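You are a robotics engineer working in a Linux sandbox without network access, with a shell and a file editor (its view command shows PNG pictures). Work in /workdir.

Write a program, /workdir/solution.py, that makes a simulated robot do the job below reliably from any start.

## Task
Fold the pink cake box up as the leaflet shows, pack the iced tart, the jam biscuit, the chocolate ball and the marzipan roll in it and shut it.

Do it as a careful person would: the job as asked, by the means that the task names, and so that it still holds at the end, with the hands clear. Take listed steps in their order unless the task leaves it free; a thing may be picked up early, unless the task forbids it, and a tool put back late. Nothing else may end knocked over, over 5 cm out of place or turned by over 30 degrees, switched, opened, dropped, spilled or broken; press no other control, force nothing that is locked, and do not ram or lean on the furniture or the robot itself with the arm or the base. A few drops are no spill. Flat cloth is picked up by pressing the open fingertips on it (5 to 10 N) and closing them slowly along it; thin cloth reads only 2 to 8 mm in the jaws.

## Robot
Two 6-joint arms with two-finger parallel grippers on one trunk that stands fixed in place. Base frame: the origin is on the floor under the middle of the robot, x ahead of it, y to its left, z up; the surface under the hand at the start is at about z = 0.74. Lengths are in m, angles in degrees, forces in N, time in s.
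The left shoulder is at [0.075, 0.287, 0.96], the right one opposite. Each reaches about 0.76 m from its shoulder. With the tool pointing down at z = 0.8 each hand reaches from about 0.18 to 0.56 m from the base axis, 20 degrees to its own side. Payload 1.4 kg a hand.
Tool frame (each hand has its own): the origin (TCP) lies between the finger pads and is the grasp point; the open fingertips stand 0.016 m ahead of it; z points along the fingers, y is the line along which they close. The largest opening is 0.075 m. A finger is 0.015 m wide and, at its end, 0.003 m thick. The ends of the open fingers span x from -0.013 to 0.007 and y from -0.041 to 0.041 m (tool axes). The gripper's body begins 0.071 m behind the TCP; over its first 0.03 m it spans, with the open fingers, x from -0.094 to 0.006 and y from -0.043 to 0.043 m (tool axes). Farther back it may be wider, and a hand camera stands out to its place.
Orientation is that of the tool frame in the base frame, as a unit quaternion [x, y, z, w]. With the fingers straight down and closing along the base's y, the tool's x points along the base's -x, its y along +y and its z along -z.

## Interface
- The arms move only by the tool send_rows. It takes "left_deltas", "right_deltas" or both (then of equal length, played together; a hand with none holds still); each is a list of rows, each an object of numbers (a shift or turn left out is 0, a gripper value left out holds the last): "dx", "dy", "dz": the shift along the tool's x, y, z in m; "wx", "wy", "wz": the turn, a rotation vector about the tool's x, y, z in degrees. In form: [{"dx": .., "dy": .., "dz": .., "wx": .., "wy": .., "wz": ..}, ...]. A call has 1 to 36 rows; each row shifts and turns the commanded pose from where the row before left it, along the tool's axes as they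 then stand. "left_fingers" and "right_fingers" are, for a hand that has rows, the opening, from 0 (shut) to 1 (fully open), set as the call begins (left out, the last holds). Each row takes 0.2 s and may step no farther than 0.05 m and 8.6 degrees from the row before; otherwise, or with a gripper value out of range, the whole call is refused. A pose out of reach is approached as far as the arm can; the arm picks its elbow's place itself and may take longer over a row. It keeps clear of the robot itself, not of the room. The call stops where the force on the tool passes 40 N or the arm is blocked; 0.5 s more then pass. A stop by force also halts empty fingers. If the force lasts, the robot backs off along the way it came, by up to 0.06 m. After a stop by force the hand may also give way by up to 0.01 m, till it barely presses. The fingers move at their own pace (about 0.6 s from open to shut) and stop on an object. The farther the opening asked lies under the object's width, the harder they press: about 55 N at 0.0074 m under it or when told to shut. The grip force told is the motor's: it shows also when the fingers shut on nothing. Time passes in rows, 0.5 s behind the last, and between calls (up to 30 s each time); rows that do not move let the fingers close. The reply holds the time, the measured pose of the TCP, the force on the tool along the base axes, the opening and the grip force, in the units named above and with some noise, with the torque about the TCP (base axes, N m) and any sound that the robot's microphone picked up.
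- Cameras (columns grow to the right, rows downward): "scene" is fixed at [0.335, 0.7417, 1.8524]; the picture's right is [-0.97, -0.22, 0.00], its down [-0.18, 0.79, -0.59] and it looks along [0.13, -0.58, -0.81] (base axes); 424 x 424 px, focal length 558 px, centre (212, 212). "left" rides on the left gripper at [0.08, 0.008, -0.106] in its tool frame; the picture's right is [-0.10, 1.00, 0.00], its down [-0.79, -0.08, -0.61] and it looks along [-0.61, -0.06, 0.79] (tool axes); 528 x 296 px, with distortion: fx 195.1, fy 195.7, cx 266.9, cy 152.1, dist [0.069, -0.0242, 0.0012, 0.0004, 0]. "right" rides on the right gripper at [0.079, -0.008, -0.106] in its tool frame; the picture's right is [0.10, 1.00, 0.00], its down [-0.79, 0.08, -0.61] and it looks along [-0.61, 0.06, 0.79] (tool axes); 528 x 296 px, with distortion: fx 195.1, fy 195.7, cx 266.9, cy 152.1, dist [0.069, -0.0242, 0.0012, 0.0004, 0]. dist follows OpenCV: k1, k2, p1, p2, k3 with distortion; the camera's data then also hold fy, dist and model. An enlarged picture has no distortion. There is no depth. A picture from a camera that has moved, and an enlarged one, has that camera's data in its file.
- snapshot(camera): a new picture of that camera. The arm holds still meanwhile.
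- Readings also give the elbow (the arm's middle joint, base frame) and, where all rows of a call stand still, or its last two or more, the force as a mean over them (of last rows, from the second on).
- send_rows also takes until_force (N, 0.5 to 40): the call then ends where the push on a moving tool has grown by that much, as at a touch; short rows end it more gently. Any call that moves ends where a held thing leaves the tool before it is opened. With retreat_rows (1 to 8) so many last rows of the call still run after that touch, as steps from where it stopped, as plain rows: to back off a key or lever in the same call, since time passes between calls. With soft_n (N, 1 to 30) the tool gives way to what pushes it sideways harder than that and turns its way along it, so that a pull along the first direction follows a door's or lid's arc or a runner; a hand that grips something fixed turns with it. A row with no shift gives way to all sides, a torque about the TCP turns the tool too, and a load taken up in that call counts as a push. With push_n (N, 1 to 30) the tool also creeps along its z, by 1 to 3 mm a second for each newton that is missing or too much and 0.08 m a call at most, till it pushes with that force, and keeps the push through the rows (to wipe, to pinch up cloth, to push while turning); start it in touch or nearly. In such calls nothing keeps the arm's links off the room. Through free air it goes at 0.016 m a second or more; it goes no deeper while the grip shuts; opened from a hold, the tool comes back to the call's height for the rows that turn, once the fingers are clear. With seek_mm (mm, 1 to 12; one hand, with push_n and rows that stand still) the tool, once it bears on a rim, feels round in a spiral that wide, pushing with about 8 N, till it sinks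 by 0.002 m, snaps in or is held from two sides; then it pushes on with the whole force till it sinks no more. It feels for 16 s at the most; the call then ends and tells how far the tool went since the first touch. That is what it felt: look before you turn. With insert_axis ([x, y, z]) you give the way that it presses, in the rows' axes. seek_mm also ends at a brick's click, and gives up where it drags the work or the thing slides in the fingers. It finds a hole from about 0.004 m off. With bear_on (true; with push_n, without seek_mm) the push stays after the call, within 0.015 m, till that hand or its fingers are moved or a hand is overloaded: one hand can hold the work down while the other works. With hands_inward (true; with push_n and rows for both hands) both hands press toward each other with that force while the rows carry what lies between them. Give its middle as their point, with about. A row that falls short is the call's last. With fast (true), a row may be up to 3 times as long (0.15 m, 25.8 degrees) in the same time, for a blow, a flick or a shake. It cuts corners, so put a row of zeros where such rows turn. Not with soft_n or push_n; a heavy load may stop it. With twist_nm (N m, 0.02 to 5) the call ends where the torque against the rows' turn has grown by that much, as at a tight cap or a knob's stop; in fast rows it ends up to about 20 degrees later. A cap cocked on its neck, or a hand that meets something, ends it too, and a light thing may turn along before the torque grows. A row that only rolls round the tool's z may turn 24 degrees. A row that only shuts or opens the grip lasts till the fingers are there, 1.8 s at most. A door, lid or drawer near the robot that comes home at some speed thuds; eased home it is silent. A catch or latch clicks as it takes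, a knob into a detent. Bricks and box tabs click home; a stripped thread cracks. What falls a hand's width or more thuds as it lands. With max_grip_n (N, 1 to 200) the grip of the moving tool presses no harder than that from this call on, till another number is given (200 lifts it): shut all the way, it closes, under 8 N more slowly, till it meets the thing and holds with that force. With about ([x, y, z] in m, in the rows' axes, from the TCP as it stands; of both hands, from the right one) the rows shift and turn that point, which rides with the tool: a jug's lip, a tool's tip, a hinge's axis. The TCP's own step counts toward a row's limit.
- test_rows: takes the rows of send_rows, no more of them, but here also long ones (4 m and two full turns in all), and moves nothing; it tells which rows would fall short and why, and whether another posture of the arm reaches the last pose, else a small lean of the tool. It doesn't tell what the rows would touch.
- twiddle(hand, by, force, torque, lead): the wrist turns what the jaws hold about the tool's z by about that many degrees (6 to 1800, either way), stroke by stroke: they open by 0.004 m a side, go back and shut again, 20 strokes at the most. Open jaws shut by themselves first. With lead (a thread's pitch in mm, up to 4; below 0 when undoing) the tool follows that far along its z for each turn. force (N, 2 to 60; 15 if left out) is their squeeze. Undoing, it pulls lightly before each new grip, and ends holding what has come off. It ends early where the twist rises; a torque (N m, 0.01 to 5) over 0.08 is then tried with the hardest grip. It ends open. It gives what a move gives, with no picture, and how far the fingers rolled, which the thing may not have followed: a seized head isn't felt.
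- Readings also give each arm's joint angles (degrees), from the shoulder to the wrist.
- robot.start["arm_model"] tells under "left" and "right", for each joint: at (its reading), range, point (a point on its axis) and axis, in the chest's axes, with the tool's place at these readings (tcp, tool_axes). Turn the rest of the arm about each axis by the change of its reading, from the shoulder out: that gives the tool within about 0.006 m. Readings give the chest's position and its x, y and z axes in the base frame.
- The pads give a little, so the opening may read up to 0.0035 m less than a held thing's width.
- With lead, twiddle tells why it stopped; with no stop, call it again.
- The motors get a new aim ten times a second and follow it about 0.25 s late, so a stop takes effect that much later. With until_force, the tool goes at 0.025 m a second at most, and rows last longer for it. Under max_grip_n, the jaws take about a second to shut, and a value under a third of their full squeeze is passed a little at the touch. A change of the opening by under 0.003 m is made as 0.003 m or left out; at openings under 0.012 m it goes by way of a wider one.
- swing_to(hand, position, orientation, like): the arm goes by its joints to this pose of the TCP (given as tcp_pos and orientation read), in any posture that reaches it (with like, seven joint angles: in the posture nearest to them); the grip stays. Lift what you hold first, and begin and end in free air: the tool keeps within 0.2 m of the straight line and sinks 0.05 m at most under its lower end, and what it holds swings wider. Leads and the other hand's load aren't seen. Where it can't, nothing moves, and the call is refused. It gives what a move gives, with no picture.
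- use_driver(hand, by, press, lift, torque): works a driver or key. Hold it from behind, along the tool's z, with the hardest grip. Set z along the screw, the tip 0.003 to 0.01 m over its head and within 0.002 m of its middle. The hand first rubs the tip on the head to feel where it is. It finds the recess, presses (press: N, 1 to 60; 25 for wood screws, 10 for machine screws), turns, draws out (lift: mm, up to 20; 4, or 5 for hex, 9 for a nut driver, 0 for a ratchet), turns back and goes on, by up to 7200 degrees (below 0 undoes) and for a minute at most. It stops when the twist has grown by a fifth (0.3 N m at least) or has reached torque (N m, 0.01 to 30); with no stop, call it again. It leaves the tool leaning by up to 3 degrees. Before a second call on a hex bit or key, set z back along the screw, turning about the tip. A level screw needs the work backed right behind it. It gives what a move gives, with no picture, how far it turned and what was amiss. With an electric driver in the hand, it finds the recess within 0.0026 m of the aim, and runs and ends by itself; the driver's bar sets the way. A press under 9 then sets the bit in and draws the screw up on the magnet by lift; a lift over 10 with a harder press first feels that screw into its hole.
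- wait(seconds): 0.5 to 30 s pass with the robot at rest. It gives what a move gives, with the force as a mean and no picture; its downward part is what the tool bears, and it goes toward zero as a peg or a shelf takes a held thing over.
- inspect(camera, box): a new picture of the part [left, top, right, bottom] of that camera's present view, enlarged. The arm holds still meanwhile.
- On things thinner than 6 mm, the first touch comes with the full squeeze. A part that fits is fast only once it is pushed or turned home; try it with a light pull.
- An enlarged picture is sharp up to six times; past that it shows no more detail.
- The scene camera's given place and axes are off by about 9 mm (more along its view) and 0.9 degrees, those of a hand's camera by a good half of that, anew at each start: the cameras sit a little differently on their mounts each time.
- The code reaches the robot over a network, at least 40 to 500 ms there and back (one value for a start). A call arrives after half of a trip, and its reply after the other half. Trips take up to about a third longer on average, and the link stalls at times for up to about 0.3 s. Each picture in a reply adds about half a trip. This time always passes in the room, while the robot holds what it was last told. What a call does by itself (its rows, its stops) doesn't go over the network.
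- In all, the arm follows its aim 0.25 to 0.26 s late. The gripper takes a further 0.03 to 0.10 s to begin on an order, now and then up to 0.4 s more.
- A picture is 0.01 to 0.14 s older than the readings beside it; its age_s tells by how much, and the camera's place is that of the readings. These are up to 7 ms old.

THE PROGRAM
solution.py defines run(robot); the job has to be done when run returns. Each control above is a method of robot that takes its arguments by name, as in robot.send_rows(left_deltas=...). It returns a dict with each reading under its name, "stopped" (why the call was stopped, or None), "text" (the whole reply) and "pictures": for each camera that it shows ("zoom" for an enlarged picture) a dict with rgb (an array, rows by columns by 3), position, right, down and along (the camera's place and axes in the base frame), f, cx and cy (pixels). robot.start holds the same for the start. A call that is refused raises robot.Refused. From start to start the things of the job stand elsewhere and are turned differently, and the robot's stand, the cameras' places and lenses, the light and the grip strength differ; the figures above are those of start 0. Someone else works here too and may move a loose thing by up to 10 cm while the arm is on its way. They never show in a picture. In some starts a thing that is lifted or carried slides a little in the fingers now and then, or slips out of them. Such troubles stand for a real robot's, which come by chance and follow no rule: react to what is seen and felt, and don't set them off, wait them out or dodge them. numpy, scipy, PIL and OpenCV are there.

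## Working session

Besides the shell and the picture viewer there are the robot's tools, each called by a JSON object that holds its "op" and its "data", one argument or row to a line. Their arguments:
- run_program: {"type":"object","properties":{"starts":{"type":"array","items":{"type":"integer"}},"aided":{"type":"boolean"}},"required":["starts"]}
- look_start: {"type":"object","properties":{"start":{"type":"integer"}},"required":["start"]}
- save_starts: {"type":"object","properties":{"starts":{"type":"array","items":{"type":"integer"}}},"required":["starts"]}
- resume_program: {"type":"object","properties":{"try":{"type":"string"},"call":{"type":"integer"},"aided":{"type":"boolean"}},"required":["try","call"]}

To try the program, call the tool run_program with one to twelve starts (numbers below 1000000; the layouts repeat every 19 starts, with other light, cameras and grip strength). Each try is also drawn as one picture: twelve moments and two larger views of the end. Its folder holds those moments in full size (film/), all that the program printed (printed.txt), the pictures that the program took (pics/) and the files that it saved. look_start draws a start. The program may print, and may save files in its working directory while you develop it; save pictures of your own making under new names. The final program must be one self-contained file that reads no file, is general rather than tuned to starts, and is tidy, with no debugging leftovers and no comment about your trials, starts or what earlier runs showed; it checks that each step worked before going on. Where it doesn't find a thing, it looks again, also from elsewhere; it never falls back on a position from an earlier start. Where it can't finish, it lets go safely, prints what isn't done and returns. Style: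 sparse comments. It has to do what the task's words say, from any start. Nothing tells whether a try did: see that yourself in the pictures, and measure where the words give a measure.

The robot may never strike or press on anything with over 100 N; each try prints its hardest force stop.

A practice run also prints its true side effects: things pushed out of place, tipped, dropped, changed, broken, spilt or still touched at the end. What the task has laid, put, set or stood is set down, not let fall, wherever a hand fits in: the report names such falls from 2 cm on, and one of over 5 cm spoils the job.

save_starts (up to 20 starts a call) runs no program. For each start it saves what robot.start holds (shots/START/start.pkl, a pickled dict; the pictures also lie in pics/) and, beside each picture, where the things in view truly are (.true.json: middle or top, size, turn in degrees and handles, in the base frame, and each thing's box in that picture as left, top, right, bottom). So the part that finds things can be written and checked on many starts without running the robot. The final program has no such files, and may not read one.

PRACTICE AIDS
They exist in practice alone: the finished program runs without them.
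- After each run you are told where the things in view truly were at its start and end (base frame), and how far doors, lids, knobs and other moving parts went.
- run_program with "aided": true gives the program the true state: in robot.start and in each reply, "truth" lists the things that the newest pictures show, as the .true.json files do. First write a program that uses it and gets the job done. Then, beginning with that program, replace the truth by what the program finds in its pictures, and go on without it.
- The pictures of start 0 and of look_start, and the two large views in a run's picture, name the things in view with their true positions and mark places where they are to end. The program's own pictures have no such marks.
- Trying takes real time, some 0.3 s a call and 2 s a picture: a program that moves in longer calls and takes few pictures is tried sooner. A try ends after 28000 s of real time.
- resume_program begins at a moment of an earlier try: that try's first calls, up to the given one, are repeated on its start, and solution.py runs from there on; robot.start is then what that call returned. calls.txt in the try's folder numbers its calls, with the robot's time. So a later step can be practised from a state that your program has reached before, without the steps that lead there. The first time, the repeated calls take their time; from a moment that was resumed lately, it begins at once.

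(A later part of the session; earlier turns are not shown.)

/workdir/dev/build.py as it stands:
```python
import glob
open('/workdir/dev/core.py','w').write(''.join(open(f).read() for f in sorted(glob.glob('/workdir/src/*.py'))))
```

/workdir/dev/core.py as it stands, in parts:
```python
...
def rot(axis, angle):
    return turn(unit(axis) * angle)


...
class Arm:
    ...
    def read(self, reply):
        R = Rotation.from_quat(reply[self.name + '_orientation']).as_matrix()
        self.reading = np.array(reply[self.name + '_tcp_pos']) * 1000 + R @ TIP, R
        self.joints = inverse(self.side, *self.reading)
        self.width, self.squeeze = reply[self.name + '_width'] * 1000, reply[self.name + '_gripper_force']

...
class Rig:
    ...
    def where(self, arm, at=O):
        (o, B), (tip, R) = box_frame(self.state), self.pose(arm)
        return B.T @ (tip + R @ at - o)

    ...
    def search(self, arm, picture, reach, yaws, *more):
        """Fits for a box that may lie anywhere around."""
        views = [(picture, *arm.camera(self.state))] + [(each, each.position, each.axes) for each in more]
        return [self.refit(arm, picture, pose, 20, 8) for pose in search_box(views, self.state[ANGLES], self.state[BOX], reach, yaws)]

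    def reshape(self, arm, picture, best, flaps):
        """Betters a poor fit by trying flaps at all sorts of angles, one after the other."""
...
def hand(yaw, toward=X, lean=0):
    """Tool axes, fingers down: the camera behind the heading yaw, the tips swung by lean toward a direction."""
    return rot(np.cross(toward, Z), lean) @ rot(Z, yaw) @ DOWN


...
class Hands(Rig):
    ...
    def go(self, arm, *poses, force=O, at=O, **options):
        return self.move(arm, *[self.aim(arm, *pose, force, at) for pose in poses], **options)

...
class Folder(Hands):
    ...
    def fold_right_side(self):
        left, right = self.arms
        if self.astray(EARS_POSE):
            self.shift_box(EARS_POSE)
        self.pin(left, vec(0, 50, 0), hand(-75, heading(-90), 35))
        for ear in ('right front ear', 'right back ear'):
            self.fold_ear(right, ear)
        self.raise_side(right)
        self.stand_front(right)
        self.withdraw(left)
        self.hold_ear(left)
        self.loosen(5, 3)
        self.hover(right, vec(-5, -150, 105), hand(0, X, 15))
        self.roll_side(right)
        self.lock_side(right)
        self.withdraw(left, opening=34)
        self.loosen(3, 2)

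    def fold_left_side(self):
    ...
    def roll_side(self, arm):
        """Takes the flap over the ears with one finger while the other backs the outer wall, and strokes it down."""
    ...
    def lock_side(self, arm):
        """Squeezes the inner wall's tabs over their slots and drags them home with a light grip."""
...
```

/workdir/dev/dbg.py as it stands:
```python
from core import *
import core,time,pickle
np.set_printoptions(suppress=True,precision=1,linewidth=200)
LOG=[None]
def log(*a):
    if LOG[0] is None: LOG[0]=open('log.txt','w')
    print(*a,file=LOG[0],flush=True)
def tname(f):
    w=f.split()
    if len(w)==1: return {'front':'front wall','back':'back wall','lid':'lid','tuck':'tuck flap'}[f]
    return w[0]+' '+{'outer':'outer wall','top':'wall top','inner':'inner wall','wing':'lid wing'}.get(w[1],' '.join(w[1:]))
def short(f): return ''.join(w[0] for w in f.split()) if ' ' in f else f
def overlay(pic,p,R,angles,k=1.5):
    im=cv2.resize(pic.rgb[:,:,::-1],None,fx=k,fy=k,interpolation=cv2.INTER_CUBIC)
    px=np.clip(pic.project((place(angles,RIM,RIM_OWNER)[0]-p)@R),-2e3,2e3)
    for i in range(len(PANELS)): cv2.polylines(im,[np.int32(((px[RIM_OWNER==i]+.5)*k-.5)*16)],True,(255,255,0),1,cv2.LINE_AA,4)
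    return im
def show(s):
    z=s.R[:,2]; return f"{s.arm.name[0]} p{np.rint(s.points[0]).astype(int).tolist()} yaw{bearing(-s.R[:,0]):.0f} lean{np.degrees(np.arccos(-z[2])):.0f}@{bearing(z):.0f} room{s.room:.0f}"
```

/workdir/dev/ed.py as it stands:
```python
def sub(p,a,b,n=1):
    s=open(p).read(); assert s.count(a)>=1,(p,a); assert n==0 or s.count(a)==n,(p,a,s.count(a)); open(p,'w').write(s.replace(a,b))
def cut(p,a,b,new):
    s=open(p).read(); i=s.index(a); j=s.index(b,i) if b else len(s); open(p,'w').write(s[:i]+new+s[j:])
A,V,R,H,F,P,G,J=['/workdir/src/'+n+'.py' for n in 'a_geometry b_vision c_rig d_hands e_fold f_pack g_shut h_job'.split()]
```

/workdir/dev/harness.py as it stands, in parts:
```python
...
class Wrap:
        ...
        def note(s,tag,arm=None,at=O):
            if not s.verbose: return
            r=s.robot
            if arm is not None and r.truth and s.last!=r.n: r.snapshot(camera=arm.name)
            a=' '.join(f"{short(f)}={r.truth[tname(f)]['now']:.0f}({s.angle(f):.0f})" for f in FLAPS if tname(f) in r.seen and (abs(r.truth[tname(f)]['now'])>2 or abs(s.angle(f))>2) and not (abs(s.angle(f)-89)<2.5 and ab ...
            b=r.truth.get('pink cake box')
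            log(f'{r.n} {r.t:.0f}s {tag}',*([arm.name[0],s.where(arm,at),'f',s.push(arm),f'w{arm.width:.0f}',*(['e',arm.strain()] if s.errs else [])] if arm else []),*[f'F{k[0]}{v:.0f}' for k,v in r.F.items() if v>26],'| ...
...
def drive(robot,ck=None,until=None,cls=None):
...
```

```bash
cd /workdir; awk '/ck fold_left_side/{p=1} p' runs/101_start3421/log.txt | cut -c1-200 | head -90
```

```text
== ck fold_left_side call 366 t 556.9
  look#376 l ok=True shift 4 n363 sp0.017 bare0.01 su4 0.8s
376 569s set l [-33.3  86.4 116.1] f [-0.  0.  0.] w75 | lid=-44(-45) lw=36(39) ri=93(89) | [340 136  38]  [335 144  38]
379 575s iced tart plan [12. 24. 10. 38.] | lid=-44(-45) lw=36(39) | [340 136  38]  [335 144  38]
381 587s saw 0.74 [4.5 0.  0. ] None | lid=-44(-45) lw=36(39) | [340 136  38]  [335 144  38]
383 588s saw 0.74 [0. 0. 0.] None | lid=-44(-45) lw=36(39) | [340 136  38]  [335 144  38]
385 593s touch -9.1 | lid=-44(-45) lw=36(39) | [340 136  38]  [335 144  38]
386 596s before [-4.7  1.5 -6. ] | lid=-44(-45) lw=36(39) | [340 136  38]  [335 144  38]
387 599s offset 3.6 2.2 -5.0 | lid=-44(-45) lw=36(39) | [340 136  38]  [335 144  38]
388 599s grip [5.3 0.  3.1] 2.8 N r [ -42.1 -424.3    9. ] f [ 0.3 -0.1 -0.5] w46 | lid=-44(-45) lw=36(39) | [340 136  38]  [335 144  38]
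398 610s down r [ 25.8 -34.6   1.2] f [-0.4 -0.1  0. ] w46 | lid=-44(-43) ri=93(89) | [340 136  38]  [336 142  38]
402 615s saw 0.91 [-1.5  0.   0. ] None | lid=-44(-43) ri=93(89) | [340 136  38]  [336 142  38]
402 615s jam biscuit plan [13. 20. 10. 48.] | lid=-44(-43) ri=93(89) | [340 136  38]  [336 142  38]
404 620s saw 0.72 [0.8 1.5 0. ] None | lid=-44(-43) lw=36(39) ri=93(89) | [340 136  38]  [336 142  38]
406 621s saw 0.68 [-0.7  0.7  0. ] None | lid=-44(-43) lw=36(39) ri=93(89) | [340 136  38]  [336 142  38]
408 625s touch -5.2 | lid=-44(-43) lw=36(39) ri=93(89) | [340 136  38]  [336 142  38]
409 627s before [-4.2 -1.5 -4.6] | lid=-44(-43) lw=36(39) ri=93(89) | [340 136  38]  [336 142  38]
410 631s offset 4.9 -0.5 -4.8 | lid=-44(-43) lw=36(39) ri=93(89) | [340 136  38]  [336 142  38]
411 631s grip [5.4 0.  3.1] 1.6 N r [-114.5 -353.1    8.8] f [ 0.   0.1 -0.4] w42 | lid=-44(-43) lw=36(39) ri=93(89) | [340 136  38]  [336 142  38]
421 643s down r [-21.   23.9   2.7] f [ 0.2  0.1 -0.9] w42 | ri=93(89) | [340 136  38]  [334 140  38]
425 647s saw 0.61 [3.8 3.8 0. ] None | lid=-44(-43) lw=36(39) | [340 136  38]  [334 140  38]
427 651s chocolate ball plan [12. 24. 20. 38.] | lid=-44(-43) lw=36(39) ri=93(89) | [340 136  38]  [334 140  38]
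429 654s saw 0.82 [1.5 3.  0. ] None | lid=-44(-43) lw=36(39) ri=93(89) | [340 136  38]  [334 140  38]
431 656s saw 0.76 [-4.5 -1.5  0. ] None | lid=-44(-43) lw=36(39) ri=93(89) | [340 136  38]  [334 140  38]
433 661s touch -6.0 | lid=-44(-43) lw=36(39) ri=93(89) | [340 136  38]  [334 140  38]
434 664s before [-1.8 -0.6 -4.7] | lid=-44(-43) lw=36(39) ri=93(89) | [340 136  38]  [334 140  38]
435 667s offset 2.6 0.6 -5.2 | lid=-44(-43) lw=36(39) ri=93(89) | [340 136  38]  [334 140  38]
436 667s grip [ 4.5 -0.   3.7] 2.6 N r [  38.4 -324.5    9.2] f [ 0.  -0.1 -0.3] w36 | lid=-44(-43) lw=36(39) ri=93(89) | [340 136  38]  [334 140  38]
  look#441 r ok=True shift 5 n119 sp0.017 bare0.13 su5 0.7s
446 679s down r [27.4 44.6  1.3] f [ 0.1 -0.1 -0.4] w36 | lid=-44(-43) lw=36(39) | [340 136  38]  [334 140  38]
450 684s saw 0.56 [8.2 9.7 0. ] None | lid=-44(-43) lw=36(39) | [340 136  38]  [334 140  38]
450 684s marzipan roll plan [ 12.  20.  90. 128.] | lid=-44(-43) lw=36(39) | [340 136  38]  [334 140  38]
452 688s saw 0.72 [3.8 0.7 0. ] 88.5 | lw=36(39) ri=93(89) | [340 136  38]  [334 140  38]
454 690s saw 0.73 [0.7 3.  0. ] 88.5 | lid=-44(-43) lw=36(39) ri=93(89) | [340 136  38]  [334 140  38]
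456 694s touch -6.0 | lw=36(39) ri=93(89) | [340 136  38]  [334 140  38]
457 696s before [-6.4 -4.9 -7. ] | lid=-44(-43) lw=36(39) ri=93(89) | [340 136  38]  [334 140  38]
  # 458 ['stopped in row 5 (right hand): the held thing left the tool; the commanded pose is now the measured one'] 'stopped in row 5 (right hand): the held thing left the tool
458 700s offset 6.5 6.5 -7.3 | lid=-44(-43) lw=36(39) ri=93(89) | [340 136  38]  [334 140  38]
459 700s grip [6.3 0.1 5.4] 4.8 N r [ -26.9 -256.1   11.3] f [ 0.6 -0.  -2.2] w20 | lid=-44(-43) lw=36(39) ri=93(89) | [340 136  38]  [334 140  38]
469 711s down r [-23.8 -43.7  -0.1] f [ 0.1  0.2 -0.3] w20 | ri=93(89) | [340 136  38]  [331 137  38]
473 715s saw 0.60 [ 3.1 -0.8  0. ] 127.0 | lid=-44(-43) ri=93(89) | [340 136  37]  [331 137  38]
   iced  [ 26.3 -34.9  13. ] t0 jam b [-17.5  23.2  13. ] t0 choco [34.5 44.1 16. ] t0 marzi [-23.9 -48.3  13. ] t0
== ck pack call 474 t 719.9
  look#476 l ok=True shift 8 n165 sp0.040 bare0.09 su2 0.9s
478 730s hover l [102.1 153.5 104.3] f [ 0. -0. -0.] w75 | lid=-44(-43) lw=36(38) | [340 136  37]  [336 142  38]
481 733s clamped l [103.4  72.1  95.9] f [ 0.  -1.1 -0.2] w1 | lid=-43(-43) | [342 136  36]  [336 142  38]
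  look#484 r ok=True shift 15 n211 sp0.000 bare0.05 su3 0.0s
486 742s hover r [  20.2 -148.2  157. ] f [-0.  0. -0.] w75 | lid=-7(-3) | [353 138  14] tilt1 [349 143  14]
490 747s gripped r [ 69.2 -50.9 184.6] f [-0.4 -0.8  0.2] w1 | lid=-7(-3) | [352 138  14] tilt1 [349 143  14]
492 752s swung r [ 79.5 -53.9 161.7] f [ 1.8  2.6 -0.6] w1 | lid=-21(-3) tuck=105(-1) | [356 135  14]  [349 143  14]
494 758s held r [ 79.  -52.9 161.1] f [ 1.6  2.3 -0.6] w1 | lid=-21(-3) tuck=105(-1) | [356 135  14]  [349 143  14]
499 764s rest r [  25.8 -115.1  199.7] f [ 1.9  1.8 -0.9] w75 | lid=-7(-5) tuck=60(60) | [356 135  14]  [349 143  14]
501 768s hover r [  63.5 -157.7  144.2] f [ 0.  0. -0.] w75 | lid=-7(-4) tuck=60(60) | [356 135  14]  [350 141  14]
505 772s goal 24 lag 2 dr 1 push [0.  0.  0.5] r [  60.6 -113.3  120.4] f [-1.2 -0.4  1.1] w0 | lid=-7(-4) tuck=60(60) lw=3(1) rw=13(0) | [352 138  11]  [350 141  14]
507 773s goal 46 lag 4 dr 2 push [0.  0.1 1.1] r [  47.3 -108.2  122.2] f [-1.   1.1  0.4] w0 | lid=-6(-4) tuck=60(60) lw=3(1) rw=33(0) | [352 139  11]  [350 141  14]
509 774s goal 66 lag -3 dr 2 push [0.  0.2 1.7] r [ 37.5 -96.9 122.9] f [0.  1.6 0.2] w0 | lid=-7(-4) tuck=60(60) lw=4(1) rw=55(0) | [352 139  11]  [350 141  14]
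511 775s goal 90 lag 3 dr -7 push [0.  0.3 2.1] r [ 38.7 -88.  123.8] f [-1.8  1.   1.2] w0 | lid=-6(-4) tuck=60(60) lw=3(1) ri=92(89) rw=75(0) | [351 139  11] tilt1 [350 141  14]
513 776s goal 102 lag 3 dr -6 push [ 0.  -0.2  2.3] r [ 37.9 -83.  123.7] f [-1.   2.4  0.4] w0 | lid=-6(-4) tuck=60(60) lw=3(1) ri=92(89) rw=92(0) | [351 139  11] tilt1 [350 141  14]
515 777s goal 114 lag -10 dr 2 push [ 0.  -0.7  2.4] r [ 33.5 -66.7 126.1] f [-0.2  1.   0.5] w0 | lid=-7(-4) tuck=60(60) ri=92(89) rw=127(0) | [352 139  12] tilt1 [350 141  14]
517 778s goal 138 lag -13 dr 4 push [ 0.  -0.6  2. ] r [ 41.3 -53.8 128.7] f [ 0.3 -0.   0.2] w0 | lid=-7(-4) tuck=60(60) rw=153(0) | [351 138  12] tilt1 [350 141  14]
519 785s held r [ 41.5 -53.8 128.7] f [ 0.2 -0.1  0.3] w0 | lid=-7(-4) tuck=60(60) rw=154(0) | [351 137  13] tilt1 [350 141  14]
525 790s rest r [   9.  -130.1  151.1] f [ 0.  0. -0.] w75 | lid=-7(-4) tuck=60(59) lw=2(1) | [354 135  12] tilt1 [347 137  12]
528 794s hover r [ 17.9   4.  222.8] f [-0. -0.  0.] w75 | lid=12(14) tuck=60(59) | [354 129  12]  [343 129  11]
530 796s above r [ 22.8  -7.4 183.8] f [-0.1  0.1  0.3] w40 | lid=12(14) tuck=60(59) | [354 129  12]  [343 129  11]
532 798s down 33 r [ 27.3  -9.9 166.2] f [-0.  -0.  -0.7] w40 | lid=12(14) tuck=82(59) | [354 129  12]  [343 129  11]
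534 799s down 18 r [ 30.3 -10.  154.1] f [ 1.   1.  -2.7] w40 | lid=12(14) tuck=106(59) | [354 129  12]  [343 129  11]
536 800s down 3 r [ 28.9 -11.4 133.4] f [ 1.2  0.7 -1.8] w40 | lid=13(14) tuck=130(59) | [354 129  12]  [343 129  11]
538 801s squeezed r [ 33.4 -10.5 134.1] f [ 0.7  0.9 -1.3] w17 | lid=13(14) tuck=152(150) | [354 129  12]  [343 129  11]
  look#543 l ok=True shift 11 n255 sp0.000 bare0.10 su5 0.1s
547 815s gripped l [ 61.6 107.2 118. ] f [ 0.3 -0.4 -0.8] w1 | lid=-7(-5) tuck=154(150) lw=14(13) rw=90(92) | [360 134  12]  [353 143  13]
549 819s over l [ 39.4  78.  120.7] f [ 1.9 -0.2 -2.4] w1 | lid=-6(-5) tuck=154(150) lw=91(13) rw=90(92) | [361 134  12]  [353 143  13]
555 829s rest l [ 18.6 124.2 170.1] f [ 0. -0. -0.] w75 | lid=-6(-5) tuck=154(150) lw=52(52) | [361 134  13]  [354 139  14]
557 835s hover l [ 32.4 155.3 153.4] f [-0. -0. -0.] w75 | lid=-6(-6) tuck=154(150) lw=52(53) | [361 134  12]  [356 138  13]
561 839s goal 76 lag 0 dr 1 push [0.  0.  0.5] l [ 40.1  92.4 129.5] f [ 0.7 -0.8 -0.4] w0 | lid=-6(-6) tuck=154(150) lw=78(53) | [361 134  12]  [356 138  13]
563 840s goal 100 lag -1 dr -1 push [ 0.  -0.1  0.9] l [ 36.9  80.3 130.6] f [ 1.3 -2.  -0.6] w0 | lid=-6(-6) tuck=156(150) lw=100(53) | [361 134  12]  [356 138  13]
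565 840s goal 106 lag -1 dr -1 push [ 0.  -0.   0.8] l [ 37.5  77.  130.2] f [ 1.2 -1.8 -0.7] w0 | lid=-6(-6) tuck=156(150) lw=106(53) | [361 134  12]  [356 138  13]
567 844s guided l [-14.8  78.9  71.9] f [ 2.3 -4.2 -1. ] w0 | lid=53(54) tuck=156(150) lw=106(53) | [364 133  11]  [356 138  13]
570 850s checked l [-18.9  81.1 196.2] f [-0. -0.  0.] w75 | lid=53(54) tuck=156(150) rw=90(92) | [364 133  11]  [360 136  12]
572 853s lowered r [-23.6  -4.4  88.5] f [-0.  0.  0.] w17 | lid=55(58) tuck=156(150) rw=90(92) | [422 131  22]  [420 130  22]
574 855s hover l [ -2.8  54.9 154.1] f [ 0. -0.  0.] w75 | lid=55(58) tuck=156(150) rw=90(92) | [422 131  22]  [425 131  24]
576 857s low r [-29.4  -4.5  72.6] f [-0.3 -0.6 -0.1] w17 | lid=67(73) tuck=156(150) rw=90(92) | [428 131  24]  [425 131  24]
578 858s on lid l [-8.2 57.3 77.1] f [-0.  -0.8 -2.9] w0 | lid=73(73) tuck=155(150) rw=90(92) | [428 130  24]  [425 131  24]
580 859s opened r [-35.1  -9.6  63.5] f [1.5 0.5 0.7] w27 | lid=72(73) tuck=138(150) rw=90(92) | [430 130  25]  [425 131  24]
582 860s out 12 r [-44.8 -12.4  64.5] f [1.9 1.5 0.7] w27 | lid=74(75) tuck=124(150) rw=90(92) | [430 130  25]  [425 131  24]
584 861s out 24 r [-53.8 -12.6  69.1] f [0.3 0.7 1.6] w27 | lid=75(76) tuck=108(150) rw=90(92) | [431 130  26]  [425 131  24]
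586 862s out 40 r [-63.6 -11.9  83. ] f [1.1 1.5 0.3] w27 | lid=76(78) tuck=100(150) rw=90(92) | [431 130  26]  [425 131  24]
588 863s right off r [-58.6 -11.6 118.8] f [1.7 1.8 0.3] w27 | lid=76(78) tuck=100(150) rw=90(92) | [431 130  26]  [425 131  24]
590 864s 85 l [-8.6 56.6 68.7] f [ 0.6 -2.4 -7.4] w0 | lid=79(78) tuck=99(150) | [431 130  26]  [425 131  24]
592 866s 90 l [-9.3 57.2 64.2] f [  0.5  -3.1 -12.5] w0 | lid=82(78) tuck=97(150) rw=90(92) | [431 130  26]  [425 131  24]
595 878s up l [  9.5  54.1 103. ] f [-0.  -0.2 -1. ] w0 | lid=77(78) tuck=99(150) rw=90(92) | [431 130  26]  [425 131  24]
```

```bash
cd /workdir && awk '/ck fold_left_ears/{p=1} p' runs/101_start2865/log.txt | cut -c1-220 | head -60
```

```text
== ck fold_left_ears call 215 t 370.1
226 386s behind r [ -75.1 -129.4   18.8] f [ 1.1  1.8 -2.5] w0 | front=78(80) back=66(65) lbe=86(86) | [367 230   3]  [366 224   2]
228 392s swept r [-40.3 -54.1  30.4] f [-0.5  1.5 -2. ] w0 | front=80(80) back=66(65) lbe=86(86) rfe=145(0) rbe=-1(-3) | [367 230   3]  [366 224   2]
230 399s held r [-40.2 -53.9  30.8] f [-0.5  1.6 -2.1] w0 | front=80(80) back=66(65) lbe=86(86) rfe=145(0) rbe=-1(-3) | [367 230   3]  [366 224   2]
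234 404s rest r [  48.5 -118.6  135.1] f [ 0. -0. -0.] w75 | front=80(80) back=66(65) lbe=86(88) lw=36(37) rfe=86(86) rbe=-1(-2) | [367 230   3]  [368 227   2]
239 410s behind r [  85.3 -127.7   15.5] f [ 0.1  0.  -0.4] w0 | front=80(81) back=66(65) lbe=86(88) | [367 230   3]  [369 227   2]
241 415s swept r [ 46.8 -57.   39.2] f [ 0.2  0.3 -0.5] w0 | front=80(81) back=62(65) lbe=86(88) rfe=86(86) rbe=145(-2) | [367 230   3]  [369 227   2]
243 422s held r [ 46.6 -56.6  39.5] f [ 0.3  0.4 -0.5] w0 | front=80(81) back=62(65) lbe=86(88) rfe=86(86) rbe=145(-2) | [367 230   3]  [369 227   2]
247 426s rest r [  10.2 -111.1  129. ] f [ 0. -0.  0.] w75 | front=80(80) back=62(61) lbe=86(88) rfe=86(87) rbe=86(86) | [367 230   3]  [368 228   2]
253 434s down r [  -0.7 -207.3   -2.7] f [-0.2  0.8 -3.7] w75 | front=80(80) back=62(60) lbe=86(89) rfe=86(86) rbe=86(86) | [367 230   3]  [367 226   2]
253 434s touch -2.8 | front=80(80) back=62(60) lbe=86(89) rfe=86(86) rbe=86(86) | [367 230   3]  [367 226   2]
255 440s against r [  -1.5 -192.8   -0.1] f [ 0.3  8.1 -2.8] w75 | front=80(80) back=62(60) lbe=86(89) rfe=86(87) rbe=86(86) | [367 230   3]  [367 226   2]
258 447s lifted r [   1.9 -135.2   58.2] f [-0.1 -0.1 -0. ] w75 | front=80(80) back=62(60) lbe=86(89) rfe=86(87) rbe=86(86) | [368 231   4]  [367 226   2]
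261 452s rest r [  -2.3 -216.3   69.8] f [-0. -0.  0.] w75 | front=80(82) back=62(62) lbe=86(89) rt=-0(-4) ri=-0(5) rfe=86(86) | [368 231   4]  [367 226   2]
267 459s down r [  -2.4 -213.    -1.9] f [ 0.1  1.1 -4.2] w75 | front=80(81) back=62(62) lbe=86(89) rt=-0(-4) ri=-0(5) rfe=86(85) rbe=86(86) | [368 231   4]  [367 226   2]
267 459s touch -2.1 | front=80(81) back=62(62) lbe=86(89) rt=-0(-4) ri=-0(5) rfe=86(85) rbe=86(86) | [368 231   4]  [367 226   2]
269 465s against r [  -3.5 -193.6    0.4] f [ 0.6  8.2 -3.2] w75 | front=80(81) back=62(62) lbe=86(89) rt=-0(-4) ri=-0(4) rfe=86(85) rbe=86(86) | [368 231   4]  [367 226   2]
272 472s lifted r [   3.  -135.2   56.3] f [ 0.1 -0.2  0. ] w75 | front=80(81) back=62(62) lbe=86(89) rt=-0(-4) ri=-0(4) rfe=85(85) rbe=86(86) | [368 232   4]  [367 226   2]
275 477s rest r [  -2.  -216.3   68.7] f [-0. -0.  0.] w75 | front=80(83) back=62(64) lbe=86(89) rt=-0(-3) ri=-0(4) rfe=85(85) | [368 232   4]  [367 226   2]
281 485s down r [  -1.3 -206.8   -1.3] f [ 0.4  0.8 -4.7] w74 | front=80(81) back=62(64) lbe=86(89) rt=0(-4) ri=0(4) rfe=85(85) rbe=86(86) | [368 232   4]  [367 226   2]
281 485s touch -1.3 | front=80(81) back=62(64) lbe=86(89) rt=0(-4) ri=0(4) rfe=85(85) rbe=86(86) | [368 232   4]  [367 226   2]
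283 490s against r [  -1.7 -193.     0.7] f [ 0.8  8.3 -3.9] w75 | front=80(81) back=62(64) lbe=86(89) rt=0(-4) ri=0(4) rfe=85(85) rbe=86(86) | [368 232   4]  [367 226   2]
286 498s lifted r [   1.3 -143.5   55.3] f [ 0.1  1.6 -0.2] w75 | front=80(81) back=62(64) lbe=85(89) ro=10(1) rt=61(-4) ri=16(4) rfe=85(85) rbe=86(86) | [369 233   4]  [367 226   2]
  look#289 r ok=True shift 2 n170 sp0.000 bare0.00 su4 0.2s rt=31(24)
289 503s rest r [  -0.2 -217.6   68.9] f [ 0. -0.  0.] w75 | front=80(81) back=62(64) lbe=85(89) ro=0(2) rt=31(24) ri=5(8) rfe=85(84) | [369 233   4]  [367 226   2]
291 505s before r [  -1.5 -184.2    6.3] f [-0.1 -1.2  0.4] w57 | front=80(81) back=62(64) lbe=85(89) ro=0(2) rt=31(24) ri=5(8) rfe=85(84) rbe=86(86) | [369 233   4]  [367 226   2]
293 509s under r [   4.2 -146.6   38.1] f [-0.1  0.4  0.6] w57 | front=80(81) back=62(64) lbe=85(89) ro=20(2) rt=42(24) ri=8(8) rfe=85(84) rbe=86(86) | [369 233   4]  [367 226   2]
295 513s up r [  2.  -75.3  74.8] f [-0.4  0.2 -0.2] w57 | front=80(81) back=62(64) lbe=85(89) ro=82(2) rt=47(24) ri=9(8) rfe=88(84) rbe=87(86) | [369 233   4]  [367 226   2]
298 522s rest r [   2.  -201.8   80.1] f [0. 0. 0.] w57 | front=80(81) back=62(66) lbe=85(89) ro=46(48) rt=32(29) ri=6(8) rfe=86(84) | [369 233   4]  [366 226   2]
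302 531s stood r [-62.5 -44.4  41.2] f [ 2.   1.6 -2. ] w0 | front=92(81) back=62(66) lbe=85(89) ro=45(48) rt=32(29) ri=6(8) rfe=89(84) | [369 233   4]  [366 226   2]
310 542s ear gripped l [39.5 89.4 33.1] f [ 0.  -0.1  0.7] w1 | front=86(86) back=62(64) lw=36(38) ro=45(47) rt=32(29) ri=6(7) rfe=86(84) | [369 233   4]  [369 225   2]
313 550s ear down l [27.5 90.7 26.3] f [ 1.   0.  -1.4] w1 | front=86(86) back=83(87) lw=36(38) ro=45(47) rt=32(29) ri=6(7) rfe=86(84) | [372 232   6] tilt1 [369 225   2]
  look#315 r ok=True shift 12 n226 sp0.007 bare0.01 su9 0.1s
317 556s behind r [  -8.3 -185.9   51.6] f [ 0.1 -0.8  1.7] w55 | front=86(86) back=83(85) lw=36(38) ro=45(70) rt=32(70) ri=6(70) rfe=86(90) | [372 232   6] tilt1 [371 222   5]
320 561s 115 r [ -7.2 -97.9  64.2] f [ 0.2 -0.6  1. ] w55 | back=83(85) lbe=93(87) lw=36(38) ro=79(70) rt=38(70) ri=7(70) | [365 236   2] tilt1 [371 222   5]
323 564s 180 r [ -5.  -71.5  47. ] f [ 0.4  0.5 -1.2] w48 | back=83(85) lbe=93(87) lw=36(38) ro=90(70) rt=71(70) ri=16(70) | [365 239   2]  [371 222   5]
327 570s stroked r [ -9.2 -73.8  16.2] f [-0.2 -0.9 -0.7] w26 | back=84(85) lw=36(38) ro=89(70) rt=84(70) ri=74(70) | [365 237   3]  [371 222   5]
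330 574s squeezed r [ -4.7 -85.9  14.8] f [-0.8 -1.   0.2] w6 | back=83(85) lw=36(38) ro=90(70) rt=73(70) ri=107(70) | [367 232   5]  [371 222   5]
333 580s slid r [ -7.6 -85.7  -1.2] f [ -0.3  -0.3 -10.6] w6 | back=83(85) lw=36(38) ro=90(70) rt=74(70) ri=107(70) | [367 232   5]  [371 222   5]
337 584s squeezed r [ -9.5 -87.   16.4] f [-1.1 -1.2  1.7] w6 | back=83(85) lw=36(38) ro=90(70) rt=72(70) ri=108(70) | [368 231   5]  [371 222   5]
340 591s slid r [-10.2 -86.6   4.3] f [  0.7   0.5 -13. ] w6 | back=83(85) lw=36(38) ro=90(70) rt=74(70) ri=106(70) | [368 232   5]  [371 222   5]
344 596s squeezed r [-10.8 -88.   14.7] f [-0.4 -0.6  1.1] w6 | front=86(86) back=84(85) ro=90(70) rt=71(70) ri=109(70) | [370 230   6] tilt1 [371 222   5]
347 602s slid r [-10.8 -88.6  -1.1] f [  0.6   0.5 -12.1] w6 | front=86(86) back=83(85) ro=90(70) rt=72(70) ri=108(70) | [371 231   6]  [371 222   5]
351 606s squeezed r [-11.5 -89.2   5.4] f [-0.3 -0.7  0.7] w6 | front=86(86) back=84(85) ro=90(70) rt=72(70) ri=108(70) | [373 230   7]  [371 222   5]
354 612s slid r [-13.  -89.6  -1.2] f [  0.4  -0.1 -11.3] w6 | front=86(86) back=83(85) ro=90(70) rt=76(70) ri=105(70) | [373 230   7]  [371 222   5]
358 618s squeezed r [-15.2 -91.4  14.7] f [ 0.2 -0.6  0.9] w6 | front=85(86) back=84(85) lbe=86(87) ro=90(70) rt=75(70) ri=105(70) | [376 229   8]  [371 222   5]
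361 624s slid r [-15.4 -91.1  -1.1] f [  1.4   0.7 -12.8] w6 | front=85(86) lbe=86(87) lw=36(38) ro=90(70) rt=82(70) ri=98(70) | [376 230   8] tilt1 [371 222   5]
365 629s squeezed r [-12.8 -92.   16.6] f [ 0.  -0.4  0.4] w6 | front=85(86) lbe=86(87) lw=36(38) ro=90(70) rt=78(70) ri=102(70) | [378 229   9] tilt1 [371 222   5]
368 635s slid r [-15.  -91.3  11.5] f [  1.9   1.5 -16.1] w6 | front=85(86) lbe=86(87) lw=36(38) ro=90(70) rt=78(70) ri=102(70) | [378 230   9] tilt1 [371 222   5]
RETRY 370 Failure('the right tabs do not click') ['fold_right_side', 'lock_side']
381 654s found l [-33.1 -36.6 207.4] f [-0.  0.  0.] w75 | front=85(86) back=84(85) lid=-41(-43) lw=36(37) ro=90(92) rt=76(30) ri=103(65) | [381 230   8]  [384 218   7]
  look#384 l ok=True shift 4 n205 sp0.000 bare0.03 su13 0.1s rt=76(42) ri=103(64)
392 681s stood r [-66.6 -44.7  33.1] f [2.2 0.4 0.3] w0 | front=92(85) back=76(84) lbe=86(88) ro=52(91) rt=46(42) ri=64(64) rbe=86(89) | [381 230   8]  [380 221   7]
  look#396 l ok=True shift 1 n144 sp0.001 bare0.01 su36 0.9s ro=52(88) rt=46(38)
400 694s ear gripped l [29.  86.3 27.4] f [ 0.2 -0.1 -0.3] w1 | front=86(86) back=76(80) lbe=91(85) lw=35(37) ro=51(88) rt=46(38) ri=64(65) rfe=85(89) | [383 226   8]  [380 221   7]
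403 701s ear down l [24.8 84.4 27.7] f [ 1.2 -0.3 -2.4] w1 | front=86(86) back=78(87) lbe=89(85) lw=35(37) ro=51(88) rt=46(38) ri=64(65) rfe=85(89) | [383 224  10]  [380 221   7]
  look#405 r ok=True shift 35 n182 sp0.006 bare0.07 su6 0.9s back=78(92) ro=51(84)
  look#407 r ok=True shift 12 n107 sp0.002 bare0.05 su4 0.7s front=86(94) back=78(89) ro=51(83)
409 712s behind r [  -5.6 -182.6   53.3] f [ 0.2 -0.6  1.5] w55 | front=86(94) back=78(89) lbe=89(86) lw=35(38) ro=51(70) rt=46(70) ri=64(70) rfe=85(90) | [384 223  10]  [382 197   8]
412 716s 115 r [ -5.8 -96.3  67.1] f [0.4 0.  0.6] w55 | back=78(89) lbe=89(86) lw=35(38) ro=51(70) rt=46(70) ri=64(70) rfe=85(90) rbe=85(90) | [384 223  10]  [382 197   8]
```

```bash
cd /workdir && grep -h "^   iced" runs/0[89]*_start*/log.txt runs/101*/log.txt | python3 -c "
import sys,re,numpy as np
A=[]
for l in sys.stdin:
    v=[list(map(float,m.split())) for m in re.findall(r'\[([^\]]*)\]',l)]
    A.append(np.array(v)[:,:2])
A=np.array(A); print(len(A))
np.set_printoptions(precision=1,suppress=True,linewidth=200)
for i,n in enumerate(('tart','bisc','ball','roll')):
    a=A[:,i]; print(n,'mean',a.mean(0),'sd',a.std(0),'min',a.min(0),'max',a.max(0))
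print(A[-23:].reshape(-1,8))
"; grep -n "HALF_DEPTH\|HALF_WIDTH\|HEIGHT" src/a_geometry.py | head; grep -n "wing\|tuck" src/a_geometry.py src/b_vision.py | cut -c1-220 | head
```

```text
50
tart mean [ 27.1 -34.7] sd [2.1 1.5] min [ 22.1 -41.3] max [ 31.3 -31.5]
bisc mean [-18.6  24.7] sd [2.1 1. ] min [-23.3  22.4] max [-13.3  27. ]
ball mean [32.4 42.9] sd [3.2 2.8] min [23.2 29.8] max [37.3 47. ]
roll mean [-25.  -39.9] sd [1.5 2.6] min [-29.2 -48.3] max [-22.2 -34.7]
[[ 27.3 -36.9 -18.9  23.   29.1  41.9 -25.1 -44.9]
 [ 26.5 -35.  -14.6  25.9  33.8  43.5 -23.9 -42.8]
 [ 26.8 -32.3 -18.3  27.   33.7  44.7 -24.4 -39.3]
 [ 28.3 -34.5 -18.6  24.   28.4  42.4 -23.9 -39.4]
 [ 27.  -33.4 -19.1  25.7  34.2  47.  -25.4 -36.1]
 [ 30.1 -35.9 -17.5  24.5  34.   42.  -25.5 -41.1]
 [ 27.7 -34.4 -19.3  24.   35.3  43.5 -25.6 -40.9]
 [ 27.1 -35.1 -18.9  26.2  34.5  44.1 -26.6 -38.9]
 [ 24.7 -33.7 -20.5  24.2  33.1  43.9 -26.3 -41.5]
 [ 29.9 -35.1 -14.9  25.   37.3  44.5 -23.7 -34.7]
 [ 29.2 -33.9 -16.9  25.2  34.8  41.3 -25.1 -38.9]
 [ 31.3 -32.5 -16.6  25.1  28.8  43.8 -29.  -41. ]
 [ 26.5 -35.3 -17.8  25.4  31.   43.2 -24.7 -41.9]
 [ 27.5 -33.3 -19.3  25.8  33.1  43.9 -24.1 -41.9]
 [ 30.7 -35.4 -20.7  23.8  36.1  42.9 -25.  -40.1]
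 [ 27.9 -35.2 -17.8  25.4  29.6  43.  -29.2 -39.5]
 [ 25.5 -33.9 -15.9  25.1  34.6  42.7 -22.2 -39.8]
 [ 24.6 -31.5 -19.1  25.7  31.5  45.3 -25.2 -37.5]
 [ 26.5 -36.3 -19.1  24.4  33.9  43.3 -25.7 -35.7]
 [ 26.3 -34.9 -17.5  23.2  34.5  44.1 -23.9 -48.3]
 [ 27.7 -34.4 -17.9  24.2  33.1  44.  -24.  -42.1]
 [ 25.7 -35.7 -16.3  24.8  35.3  43.5 -23.1 -38.9]
 [ 30.7 -35.2 -18.1  23.7  32.4  43.2 -24.8 -41.7]]
152:HALF_DEPTH, HALF_WIDTH, HEIGHT = 58.5, 90.8, 52.0
src/a_geometry.py:171:    'tuck': ('lid', 223.5 * X, -Y, mirrored([(223.5, 78), (247, 78), (256, 76), (263, 71), (267.5, 64), (269.5, 55)])),
src/a_geometry.py:180:            ('wing', 'lid', 82.4, WING)):
src/b_vision.py:230:        drawing, mask = draw_cake(cake, foot, axis, eye, pixel)
src/b_vision.py:231:        drawing = (drawing - drawing[mask].mean(0)) * mask[..., None]
src/b_vision.py:234:        common = slide(patch, drawing) - sum(means[k] * slide(seen, drawing[..., k]) for k in range(4))
src/b_vision.py:235:        spread, energy = slide(power, mask) - count * sum(mean ** 2 for mean in means), np.sum(drawing ** 2)
```

```bash
cd /workdir && for d in runs/09[15]_start* runs/101_start*; do python3 - $d <<'EOF'
import sys,re
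L=open(sys.argv[1]+'/log.txt').read().split('\n')
out=[];
def g(l,k):
    m=re.search(r'\b'+k+r'=(-?\d+)',l); return m.group(1) if m else '89'
n=0;done=False
for l in L:
    if 'ck fold_right_side' in l or 'RETRY' in l and out: break
    if ' ear gripped' in l: out.append(f"grip back={g(l,'back')} {re.search(r'l (.*?) f',l).group(1)}")
    if ' ear down' in l: out.append(f"down back={g(l,'back')} {re.search(r'l (.*?) w',l).group(1)}")
    if ' stroked r' in l: out.append(f"str f={g(l,'front')} b={g(l,'back')}")
    if ' squeezed r' in l and not n: out.append(f"sq rt={g(l,'rt')}")
    if ' slid r' in l: n+=1
print(sys.argv[1][5:],*out,'slid',n)
EOF
done
```

```text
091_start23019 grip back=61 [41.1 87.9 35.5] down back=86 [25.6 86.7 27.5] f [ 1.5  0.  -3.2] str f=89 b=87 sq rt=96 slid 2
091_start25023 grip back=61 [42.2 87.3 36.6] down back=86 [27.5 88.4 29.5] f [ 1.8 -0.1 -3.2] str f=89 b=86 sq rt=92 slid 1
091_start4007 grip back=60 [42.2 87.8 35.9] down back=89 [26.3 87.7 26.3] f [ 1.3 -0.1 -2.3] str f=89 b=89 sq rt=88 slid 1
095_start28512 grip back=63 [39.1 88.3 34.1] down back=85 [27.2 88.7 27.5] f [ 1.3 -0.1 -2.2] str f=89 b=85 sq rt=71 slid 2
095_start29208 grip back=62 [41.8 88.  38.2] down back=89 [24.9 89.6 28.4] f [ 1.6 -0.2 -2.9] str f=89 b=87 sq rt=76 slid 1
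095_start29924 grip back=67 [36.6 88.1 33.2] down back=86 [24.9 87.6 26.9] f [ 0.5 -0.3 -1.1] str f=89 b=89 sq rt=72 slid 1
095_start30625 grip back=61 [41.7 88.8 36.3] down back=89 [24.9 90.4 28.1] f [ 2.3 -0.3 -3.6] str f=89 b=89 sq rt=72 slid 1
095_start31321 grip back=60 [42.2 87.7 35.7] down back=89 [25.6 89.2 25.5] f [ 0.9  0.3 -1.8] str f=89 b=87 sq rt=71 slid 1
095_start32021 grip back=61 [41.5 89.7 37.3] down back=89 [24.3 91.3 28.9] f [ 2.1 -0.3 -3.9] str f=86 b=89 sq rt=87 slid 1
095_start32725 grip back=62 [41.9 88.6 36.3] down back=89 [27.1 87.3 27.7] f [ 1.5  0.1 -2.2] str f=89 b=88 sq rt=77 slid 1
095_start33434 grip back=62 [41.  89.5 37.8] down back=86 [27.7 90.8 29.7] f [ 2.2 -0.2 -3.2] str f=89 b=86 sq rt=84 slid 1
095_start34138 grip back=63 [40.9 87.7 37.2] down back=89 [26.3 87.4 29.3] f [ 1.4  0.2 -2.5] str f=89 b=87 sq rt=74 slid 1
095_start34827 grip back=61 [43.2 88.6 38.8] down back=89 [27.6 88.3 31. ] f [ 2.9 -0.  -4.4] str f=89 b=88 sq rt=74 slid 1
095_start35531 grip back=61 [44.3 87.7 38.6] down back=89 [28.8 89.6 31. ] f [ 1.4 -0.  -3.1] str f=89 b=88 str f=89 b=88 str f=89 b=87 sq rt=74 slid 1
095_start36235 grip back=61 [41.1 87.4 35.4] down back=86 [27.2 87.7 27.1] f [ 0.3 -0.2 -0.7] str f=89 b=86 sq rt=74 slid 1
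101_start1903 grip back=62 [40.5 88.4 35.7] down back=86 [27.4 89.5 27. ] f [ 1.6 -0.1 -2.5] str f=86 b=86 sq rt=88 slid 1
101_start2094 grip back=61 [40.8 89.2 35.7] down back=85 [26.1 89.3 28.7] f [ 2.1 -0.1 -3.3] str f=89 b=89 sq rt=89 slid 1
101_start2288 grip back=60 [44.  88.9 35.4] down back=89 [28.7 89.7 27.4] f [ 1.1 -0.1 -2.1] str f=89 b=89 sq rt=87 slid 1
101_start2480 grip back=61 [42.2 87.9 36.3] down back=86 [29.  88.5 28.9] f [ 1.9  0.1 -3.7] str f=86 b=86 sq rt=97 slid 2
101_start2671 grip back=61 [40.  87.7 35.3] down back=83 [27.4 87.5 27.8] f [ 1.9  0.  -3.2] str f=89 b=89 sq rt=73 slid 5
101_start2865 grip back=62 [39.5 89.4 33.1] down back=83 [27.5 90.7 26.3] f [ 1.   0.  -1.4] str f=89 b=84 sq rt=73 slid 6
101_start3057 grip back=68 [37.6 87.8 34.4] down back=89 [28.  88.1 28.6] f [ 2.  -0.  -3.5] str f=89 b=87 sq rt=86 slid 3
101_start3230 grip back=61 [41.  88.5 35.5] down back=85 [28.8 89.2 28.3] f [ 1.8  0.2 -2.7] str f=86 b=86 sq rt=73 slid 2
101_start3421 grip back=69 [36.  88.4 35. ] down back=89 [24.7 93.2 29.3] f [ 2.3 -0.  -4.5] str f=89 b=87 sq rt=72 slid 4
101_start3616 grip back=60 [42.3 87.9 36.7] down back=89 [23.7 89.6 27.7] f [ 1.5  0.1 -2.7] str f=89 b=88 sq rt=76 slid 2
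101_start3813 grip back=63 [39.7 88.7 36.3] down back=89 [22.1 90.1 26.6] f [ 1.1 -0.  -2.4] str f=89 b=89 sq rt=72 slid 1
101_start4008 grip back=61 [41.6 88.5 38.4] down back=89 [22.5 89.7 30.8] f [ 2.3 -0.3 -3.7] str f=89 b=88 sq rt=88 slid 1
```

```bash
cd /workdir && for s in 2671 3421 3057; do echo == $s; awk '/ear down/{p=1} /ck fold_right_side/{p=0} p' runs/101_start$s/log.txt | grep -v "behind\|115 r\|180 r" | sed -e 's/lw=[0-9()]* //; s/(70)//g' | cut -c1-170; done
```

```text
== 2671
315 641s ear down l [27.4 87.5 27.8] f [ 1.9  0.  -3.2] w1 | front=87(86) back=83(87) ri=6(8) rfe=89(85) | [379 226   5] tilt1 [369 226   1]
  look#317 r ok=True shift 15 n229 sp0.015 bare0.02 su12 0.1s
331 667s stroked r [ -6.2 -71.9  24.2] f [ 0.  -0.6 -2.5] w26 | ro=90 rt=92 ri=53 | [377 229   4] tilt1 [373 221   4]
334 672s squeezed r [ -5.1 -86.1  22.4] f [-0.2 -0.5 -1.9] w6 | ro=90 rt=73 ri=107 | [377 226   4] tilt1 [373 221   4]
337 679s slid r [ -8.2 -85.8  -2.2] f [  0.4  -0.6 -10.3] w6 | ro=90 rt=86 ri=94 | [377 226   5] tilt1 [373 221   4]
341 684s squeezed r [-10.2 -88.8  25.2] f [ 0.2  0.3 -1.8] w6 | lbe=86(91) ro=90 rt=83 ri=97 | [382 224   6]  [373 221   4]
344 692s slid r [-12.6 -87.5  18.5] f [  3.    1.3 -16.9] w6 | lbe=86(91) ro=90 rt=85 ri=96 | [382 226   7] tilt1 [373 221   4]
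348 698s squeezed r [-12.2 -89.9  22.5] f [ 0.1 -0.4 -0.8] w6 | lbe=85(91) ro=90 rt=83 ri=97 | [384 224   7] tilt1 [373 221   4]
351 705s slid r [-14.8 -89.5  18.1] f [  3.3   1.4 -17.2] w6 | lbe=86(91) ro=90 rt=84 ri=97 | [384 225   7] tilt1 [373 221   4]
355 711s squeezed r [-10.2 -89.7  13. ] f [ 0.2 -0.5 -1.3] w6 | lbe=86(91) ro=90 rt=83 ri=98 | [383 224   7] tilt1 [373 221   4]
358 718s slid r [-12.8 -89.6  -2.1] f [  1.1  -0.3 -11. ] w6 | lbe=86(91) ro=90 rt=88 ri=93 | [383 224   7] tilt1 [373 221   4]
362 723s squeezed r [-13.7 -90.6  24.9] f [ 0.7  0.4 -2.3] w6 | lbe=85(91) ro=90 rt=86 ri=95 | [386 224   8] tilt1 [373 221   4]
  # 364 ['heard: click, click']
365 730s slid r [-16.5 -89.7  19.4] f [  3.4   1.4 -17.5] w6 | lbe=85(91) ro=90 rt=87 ri=93 | [386 225   8] tilt1 [373 221   4]
== 3421
268 422s ear down l [24.7 93.2 29.3] f [ 2.3 -0.  -4.5] w1 | front=87(86) lid=-39(-38) ro=41(40) rt=35(32) ri=5(10) rfe=88(86) | [380 224   3] tilt2 [372 225   2]
282 439s stroked r [ -9.5 -74.6  17.2] f [-0.9 -1.9  0.2] w27 | back=87(86) lbe=99(90) ro=89 rt=101 ri=62 | [363 236  -6] tilt1 [373 225   4]
  # 283 ['stopped in row 4 (right hand): the held thing left the tool; the commanded pose is now the measured one'] 'stopped in row 4 (right hand): the held thing left th
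285 442s squeezed r [ -4.2 -81.6  18.4] f [-0.8 -1.1 -0.6] w7 | back=87(86) lbe=94(90) ro=90 rt=72 ri=109 | [365 229  -2]  [373 225   4]
288 447s slid r [ -5.4 -81.1  14.6] f [ -0.4  -0.1 -13.7] w6 | back=87(86) lbe=94(90) ro=90 rt=75 ri=105 | [365 229  -2]  [373 225   4]
292 452s squeezed r [-12.  -83.5  23.5] f [-0.3 -0.8 -0.5] w6 | ro=90 rt=81 ri=99 | [369 226   1]  [373 225   4]
295 457s slid r [-12.9 -84.2  19.3] f [  1.1   0.6 -16.2] w6 | ro=90 rt=84 ri=96 | [369 226   1]  [373 225   4]
299 462s squeezed r [-14.6 -85.   23.5] f [ 0.9  0.6 -2.4] w6 | ro=90 rt=85 ri=96 | [370 225   2]  [373 225   4]
302 467s slid r [-15.7 -86.2  19.9] f [  1.4   0.7 -16.7] w6 | ro=90 rt=86 ri=95 | [370 225   2]  [373 225   4]
  # 303 ['stopped in row 2 (right hand): the force on the tool passed its limit at 40 N (the readings are from after the stop); the commanded pose is now the measured one
306 472s squeezed r [-13.3 -87.1   6. ] f [-0.3 -0.6  0.6] w6 | ro=90 rt=85 ri=95 | [371 223   3]  [373 225   4]
  # 308 ['heard: click, click']
309 477s slid r [-14.6 -88.1  -2.1] f [ -0.3  -1.  -10. ] w6 | back=87(86) ro=90 rt=88 ri=93 | [372 223   3]  [373 225   4]
== 3057
285 470s ear down l [28.  88.1 28.6] f [ 2.  -0.  -3.5] w1 | front=87(86) lfe=88(86) ro=46(47) ri=5(8) rfe=88(85) | [382 232   5] tilt2 [373 225   2]
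299 488s stroked r [ -5.1 -72.   26.4] f [-0.1 -0.7 -2.9] w26 | back=87(86) lfe=88(86) lbe=98(90) ro=89 rt=100 ri=52 | [368 242  -3] tilt1 [377 221   3]
  # 300 ['stopped in row 4 (right hand): the held thing left the tool; the commanded pose is now the measured one'] 'stopped in row 4 (right hand): the held thing left th
302 492s squeezed r [ -4.8 -78.5  27. ] f [-0.8 -1.8 -1.6] w12 | back=87(86) lfe=88(86) lbe=97(90) ro=89 rt=86 ri=82 | [369 239  -2] tilt1 [377 221   3]
304 493s hard r [ -0.4 -82.9  26.3] f [-1.4 -1.2 -1.5] w6 | back=87(86) lfe=88(86) lbe=94(90) ro=90 rt=74 ri=107 | [370 235   0] tilt1 [377 221   3]
307 499s slid r [ -1.3 -82.4  20.3] f [  0.3   1.9 -15.8] w6 | back=87(86) lfe=88(86) lbe=94(90) ro=90 rt=77 ri=103 | [369 234   1]  [377 221   3]
311 503s squeezed r [ -7.1 -84.5  29. ] f [-0.5 -0.  -1.9] w6 | back=87(86) lfe=88(86) ro=90 rt=86 ri=95 | [372 232   3]  [377 221   3]
314 509s slid r [ -7.4 -85.3  23.8] f [  1.3   2.4 -17.5] w6 | back=87(86) lfe=88(86) ro=90 rt=87 ri=94 | [372 232   3]  [377 221   3]
  # 315 ['heard: click, click']
318 514s squeezed r [-13.6 -88.3  23. ] f [-0.   0.  -0.9] w6 | lfe=88(86) ro=90 rt=89 ri=92 | [377 229   5]  [377 221   3]
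321 519s slid r [-14.1 -90.5  -1.9] f [  0.4   0.4 -11. ] w6 | lfe=88(86) ro=90 rt=91 ri=90 | [377 230   5]  [377 221   3]
```

```bash
cd /workdir && sed -n 150,200p src/a_geometry.py
```

```text
CARD = 1.5
HALF_DEPTH, HALF_WIDTH, HEIGHT = 58.5, 90.8, 52.0
EAR = [(60, 88.5), (60, 138.5), (64.5, 142.5), (93, 142.5), (106.5, 118), (109, 88.5)]
WING = [(112.5, 82.4), (114.5, 91), (120, 100), (133, 112), (146, 120), (158, 125.5), (202.5, 125.5), (217.5, 82.4)]


def mirrored(half):
    return half + [(x, -y) for x, y in half[::-1]]


def scaled(outline, sx, sy):
    return [(x * sx, y * sy) for x, y in outline]


# Each panel: its parent, a point on its crease, the crease's axis and its outline on the flat blank.
PANELS = {
    'floor': (None, O, X, mirrored([(-58.5, 90.8), (58.5, 90.8)])),
    'front': ('floor', -58.5 * X, Y, mirrored([(-100.2, 3), (-103, 7.4), (-110.5, 10.5), (-110.5, 88.5), (-58.5, 88.5)])),
    'back': ('floor', 58.5 * X, -Y, mirrored([(58.5, 88.5), (110.7, 88.5)])),
    'lid': ('back', 110.7 * X, -Y, mirrored([(110.7, 82.4), (223.5, 82.4)])),
    'tuck': ('lid', 223.5 * X, -Y, mirrored([(223.5, 78), (247, 78), (256, 76), (263, 71), (267.5, 64), (269.5, 55)])),
}
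for _name, _s in (('left', 1), ('right', -1)):
    for _part, _parent, _y, _outline in (
            ('outer', 'floor', 90.8, [(-58.5, 90.8), (-58.5, 142.8), (58.5, 142.8), (58.5, 90.8)]),
            ('top', _name + ' outer', 142.8, [(-55.5, 142.8), (-55.5, 147.6), (55.5, 147.6), (55.5, 142.8)]),
            ('inner', _name + ' top', 147.6, [(-55.5, 147.6), (-52.7, 197.2), (52.7, 197.2), (55.5, 147.6)]),
            ('front ear', 'front', 88.5, scaled(EAR, -1, 1)),
            ('back ear', 'back', 88.5, EAR),
            ('wing', 'lid', 82.4, WING)):
        PANELS[f'{_name} {_part}'] = (_parent, _y * _s * Y, _s * X, scaled(_outline, 1, _s))
FLAPS = list(PANELS)[1:]


def panel_frames(angles):
    """Where each panel's flat coordinates lie in the box's frame, for the angles of FLAPS."""
    frames = {'floor': (CARD / 2 * Z, np.eye(3))}
    for name, angle in zip(FLAPS, angles):
        parent, point, axis, _ = PANELS[name]
        (o, R), Q = frames[parent], turn(axis * angle)
        frames[name] = (o + R @ (point - Q @ point), R @ Q)
    return frames


def rim_points(step):
    points, tangents, owners = [], [], []
    for i, (_, _, _, outline) in enumerate(PANELS.values()):
        corners = np.c_[outline, np.zeros(len(outline))]
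        for a, b in zip(corners, np.roll(corners, -1, 0)):
            n = int(np.ceil(np.linalg.norm(b - a) / step))
```

```bash
cd /workdir && python3 - <<'EOF'
import sys; sys.path.insert(0,'dev')
from ed import *
sub(F,"""        self.roll_side(right)
        self.lock_side(right)
""","""        self.roll_side(right)
        self.go(left, (self.where(left) - 2 * X - 3 * Z, rot(-Y, 6) @ hand(0, X, 35)), force=-4 * Z, step=4, pause=1)
        self.note('upright', left)
        self.lock_side(right)
""")
EOF
python3 dev/build.py; cat > solution.py <<'EOF'
import sys; sys.path.insert(0,'/workdir/dev')
from harness import *
@guard
def run(robot):
    p=np.array(robot.start['left_tcp_pos'])
    import glob
    drive(robot,CK,'fold_right_side')
CK='/workdir/runs/101_start2865/ck_fold_left_ears.pkl'
EOF
grep "ck fold_left_ears" runs/101_start{2865,2671,3421,3057}/log.txt
```

```text
runs/101_start2865/log.txt:== ck fold_left_ears call 215 t 370.1
runs/101_start2671/log.txt:== ck fold_left_ears call 217 t 434.8
runs/101_start3421/log.txt:== ck fold_left_ears call 198 t 302.6
runs/101_start3057/log.txt:== ck fold_left_ears call 187 t 297.7
```

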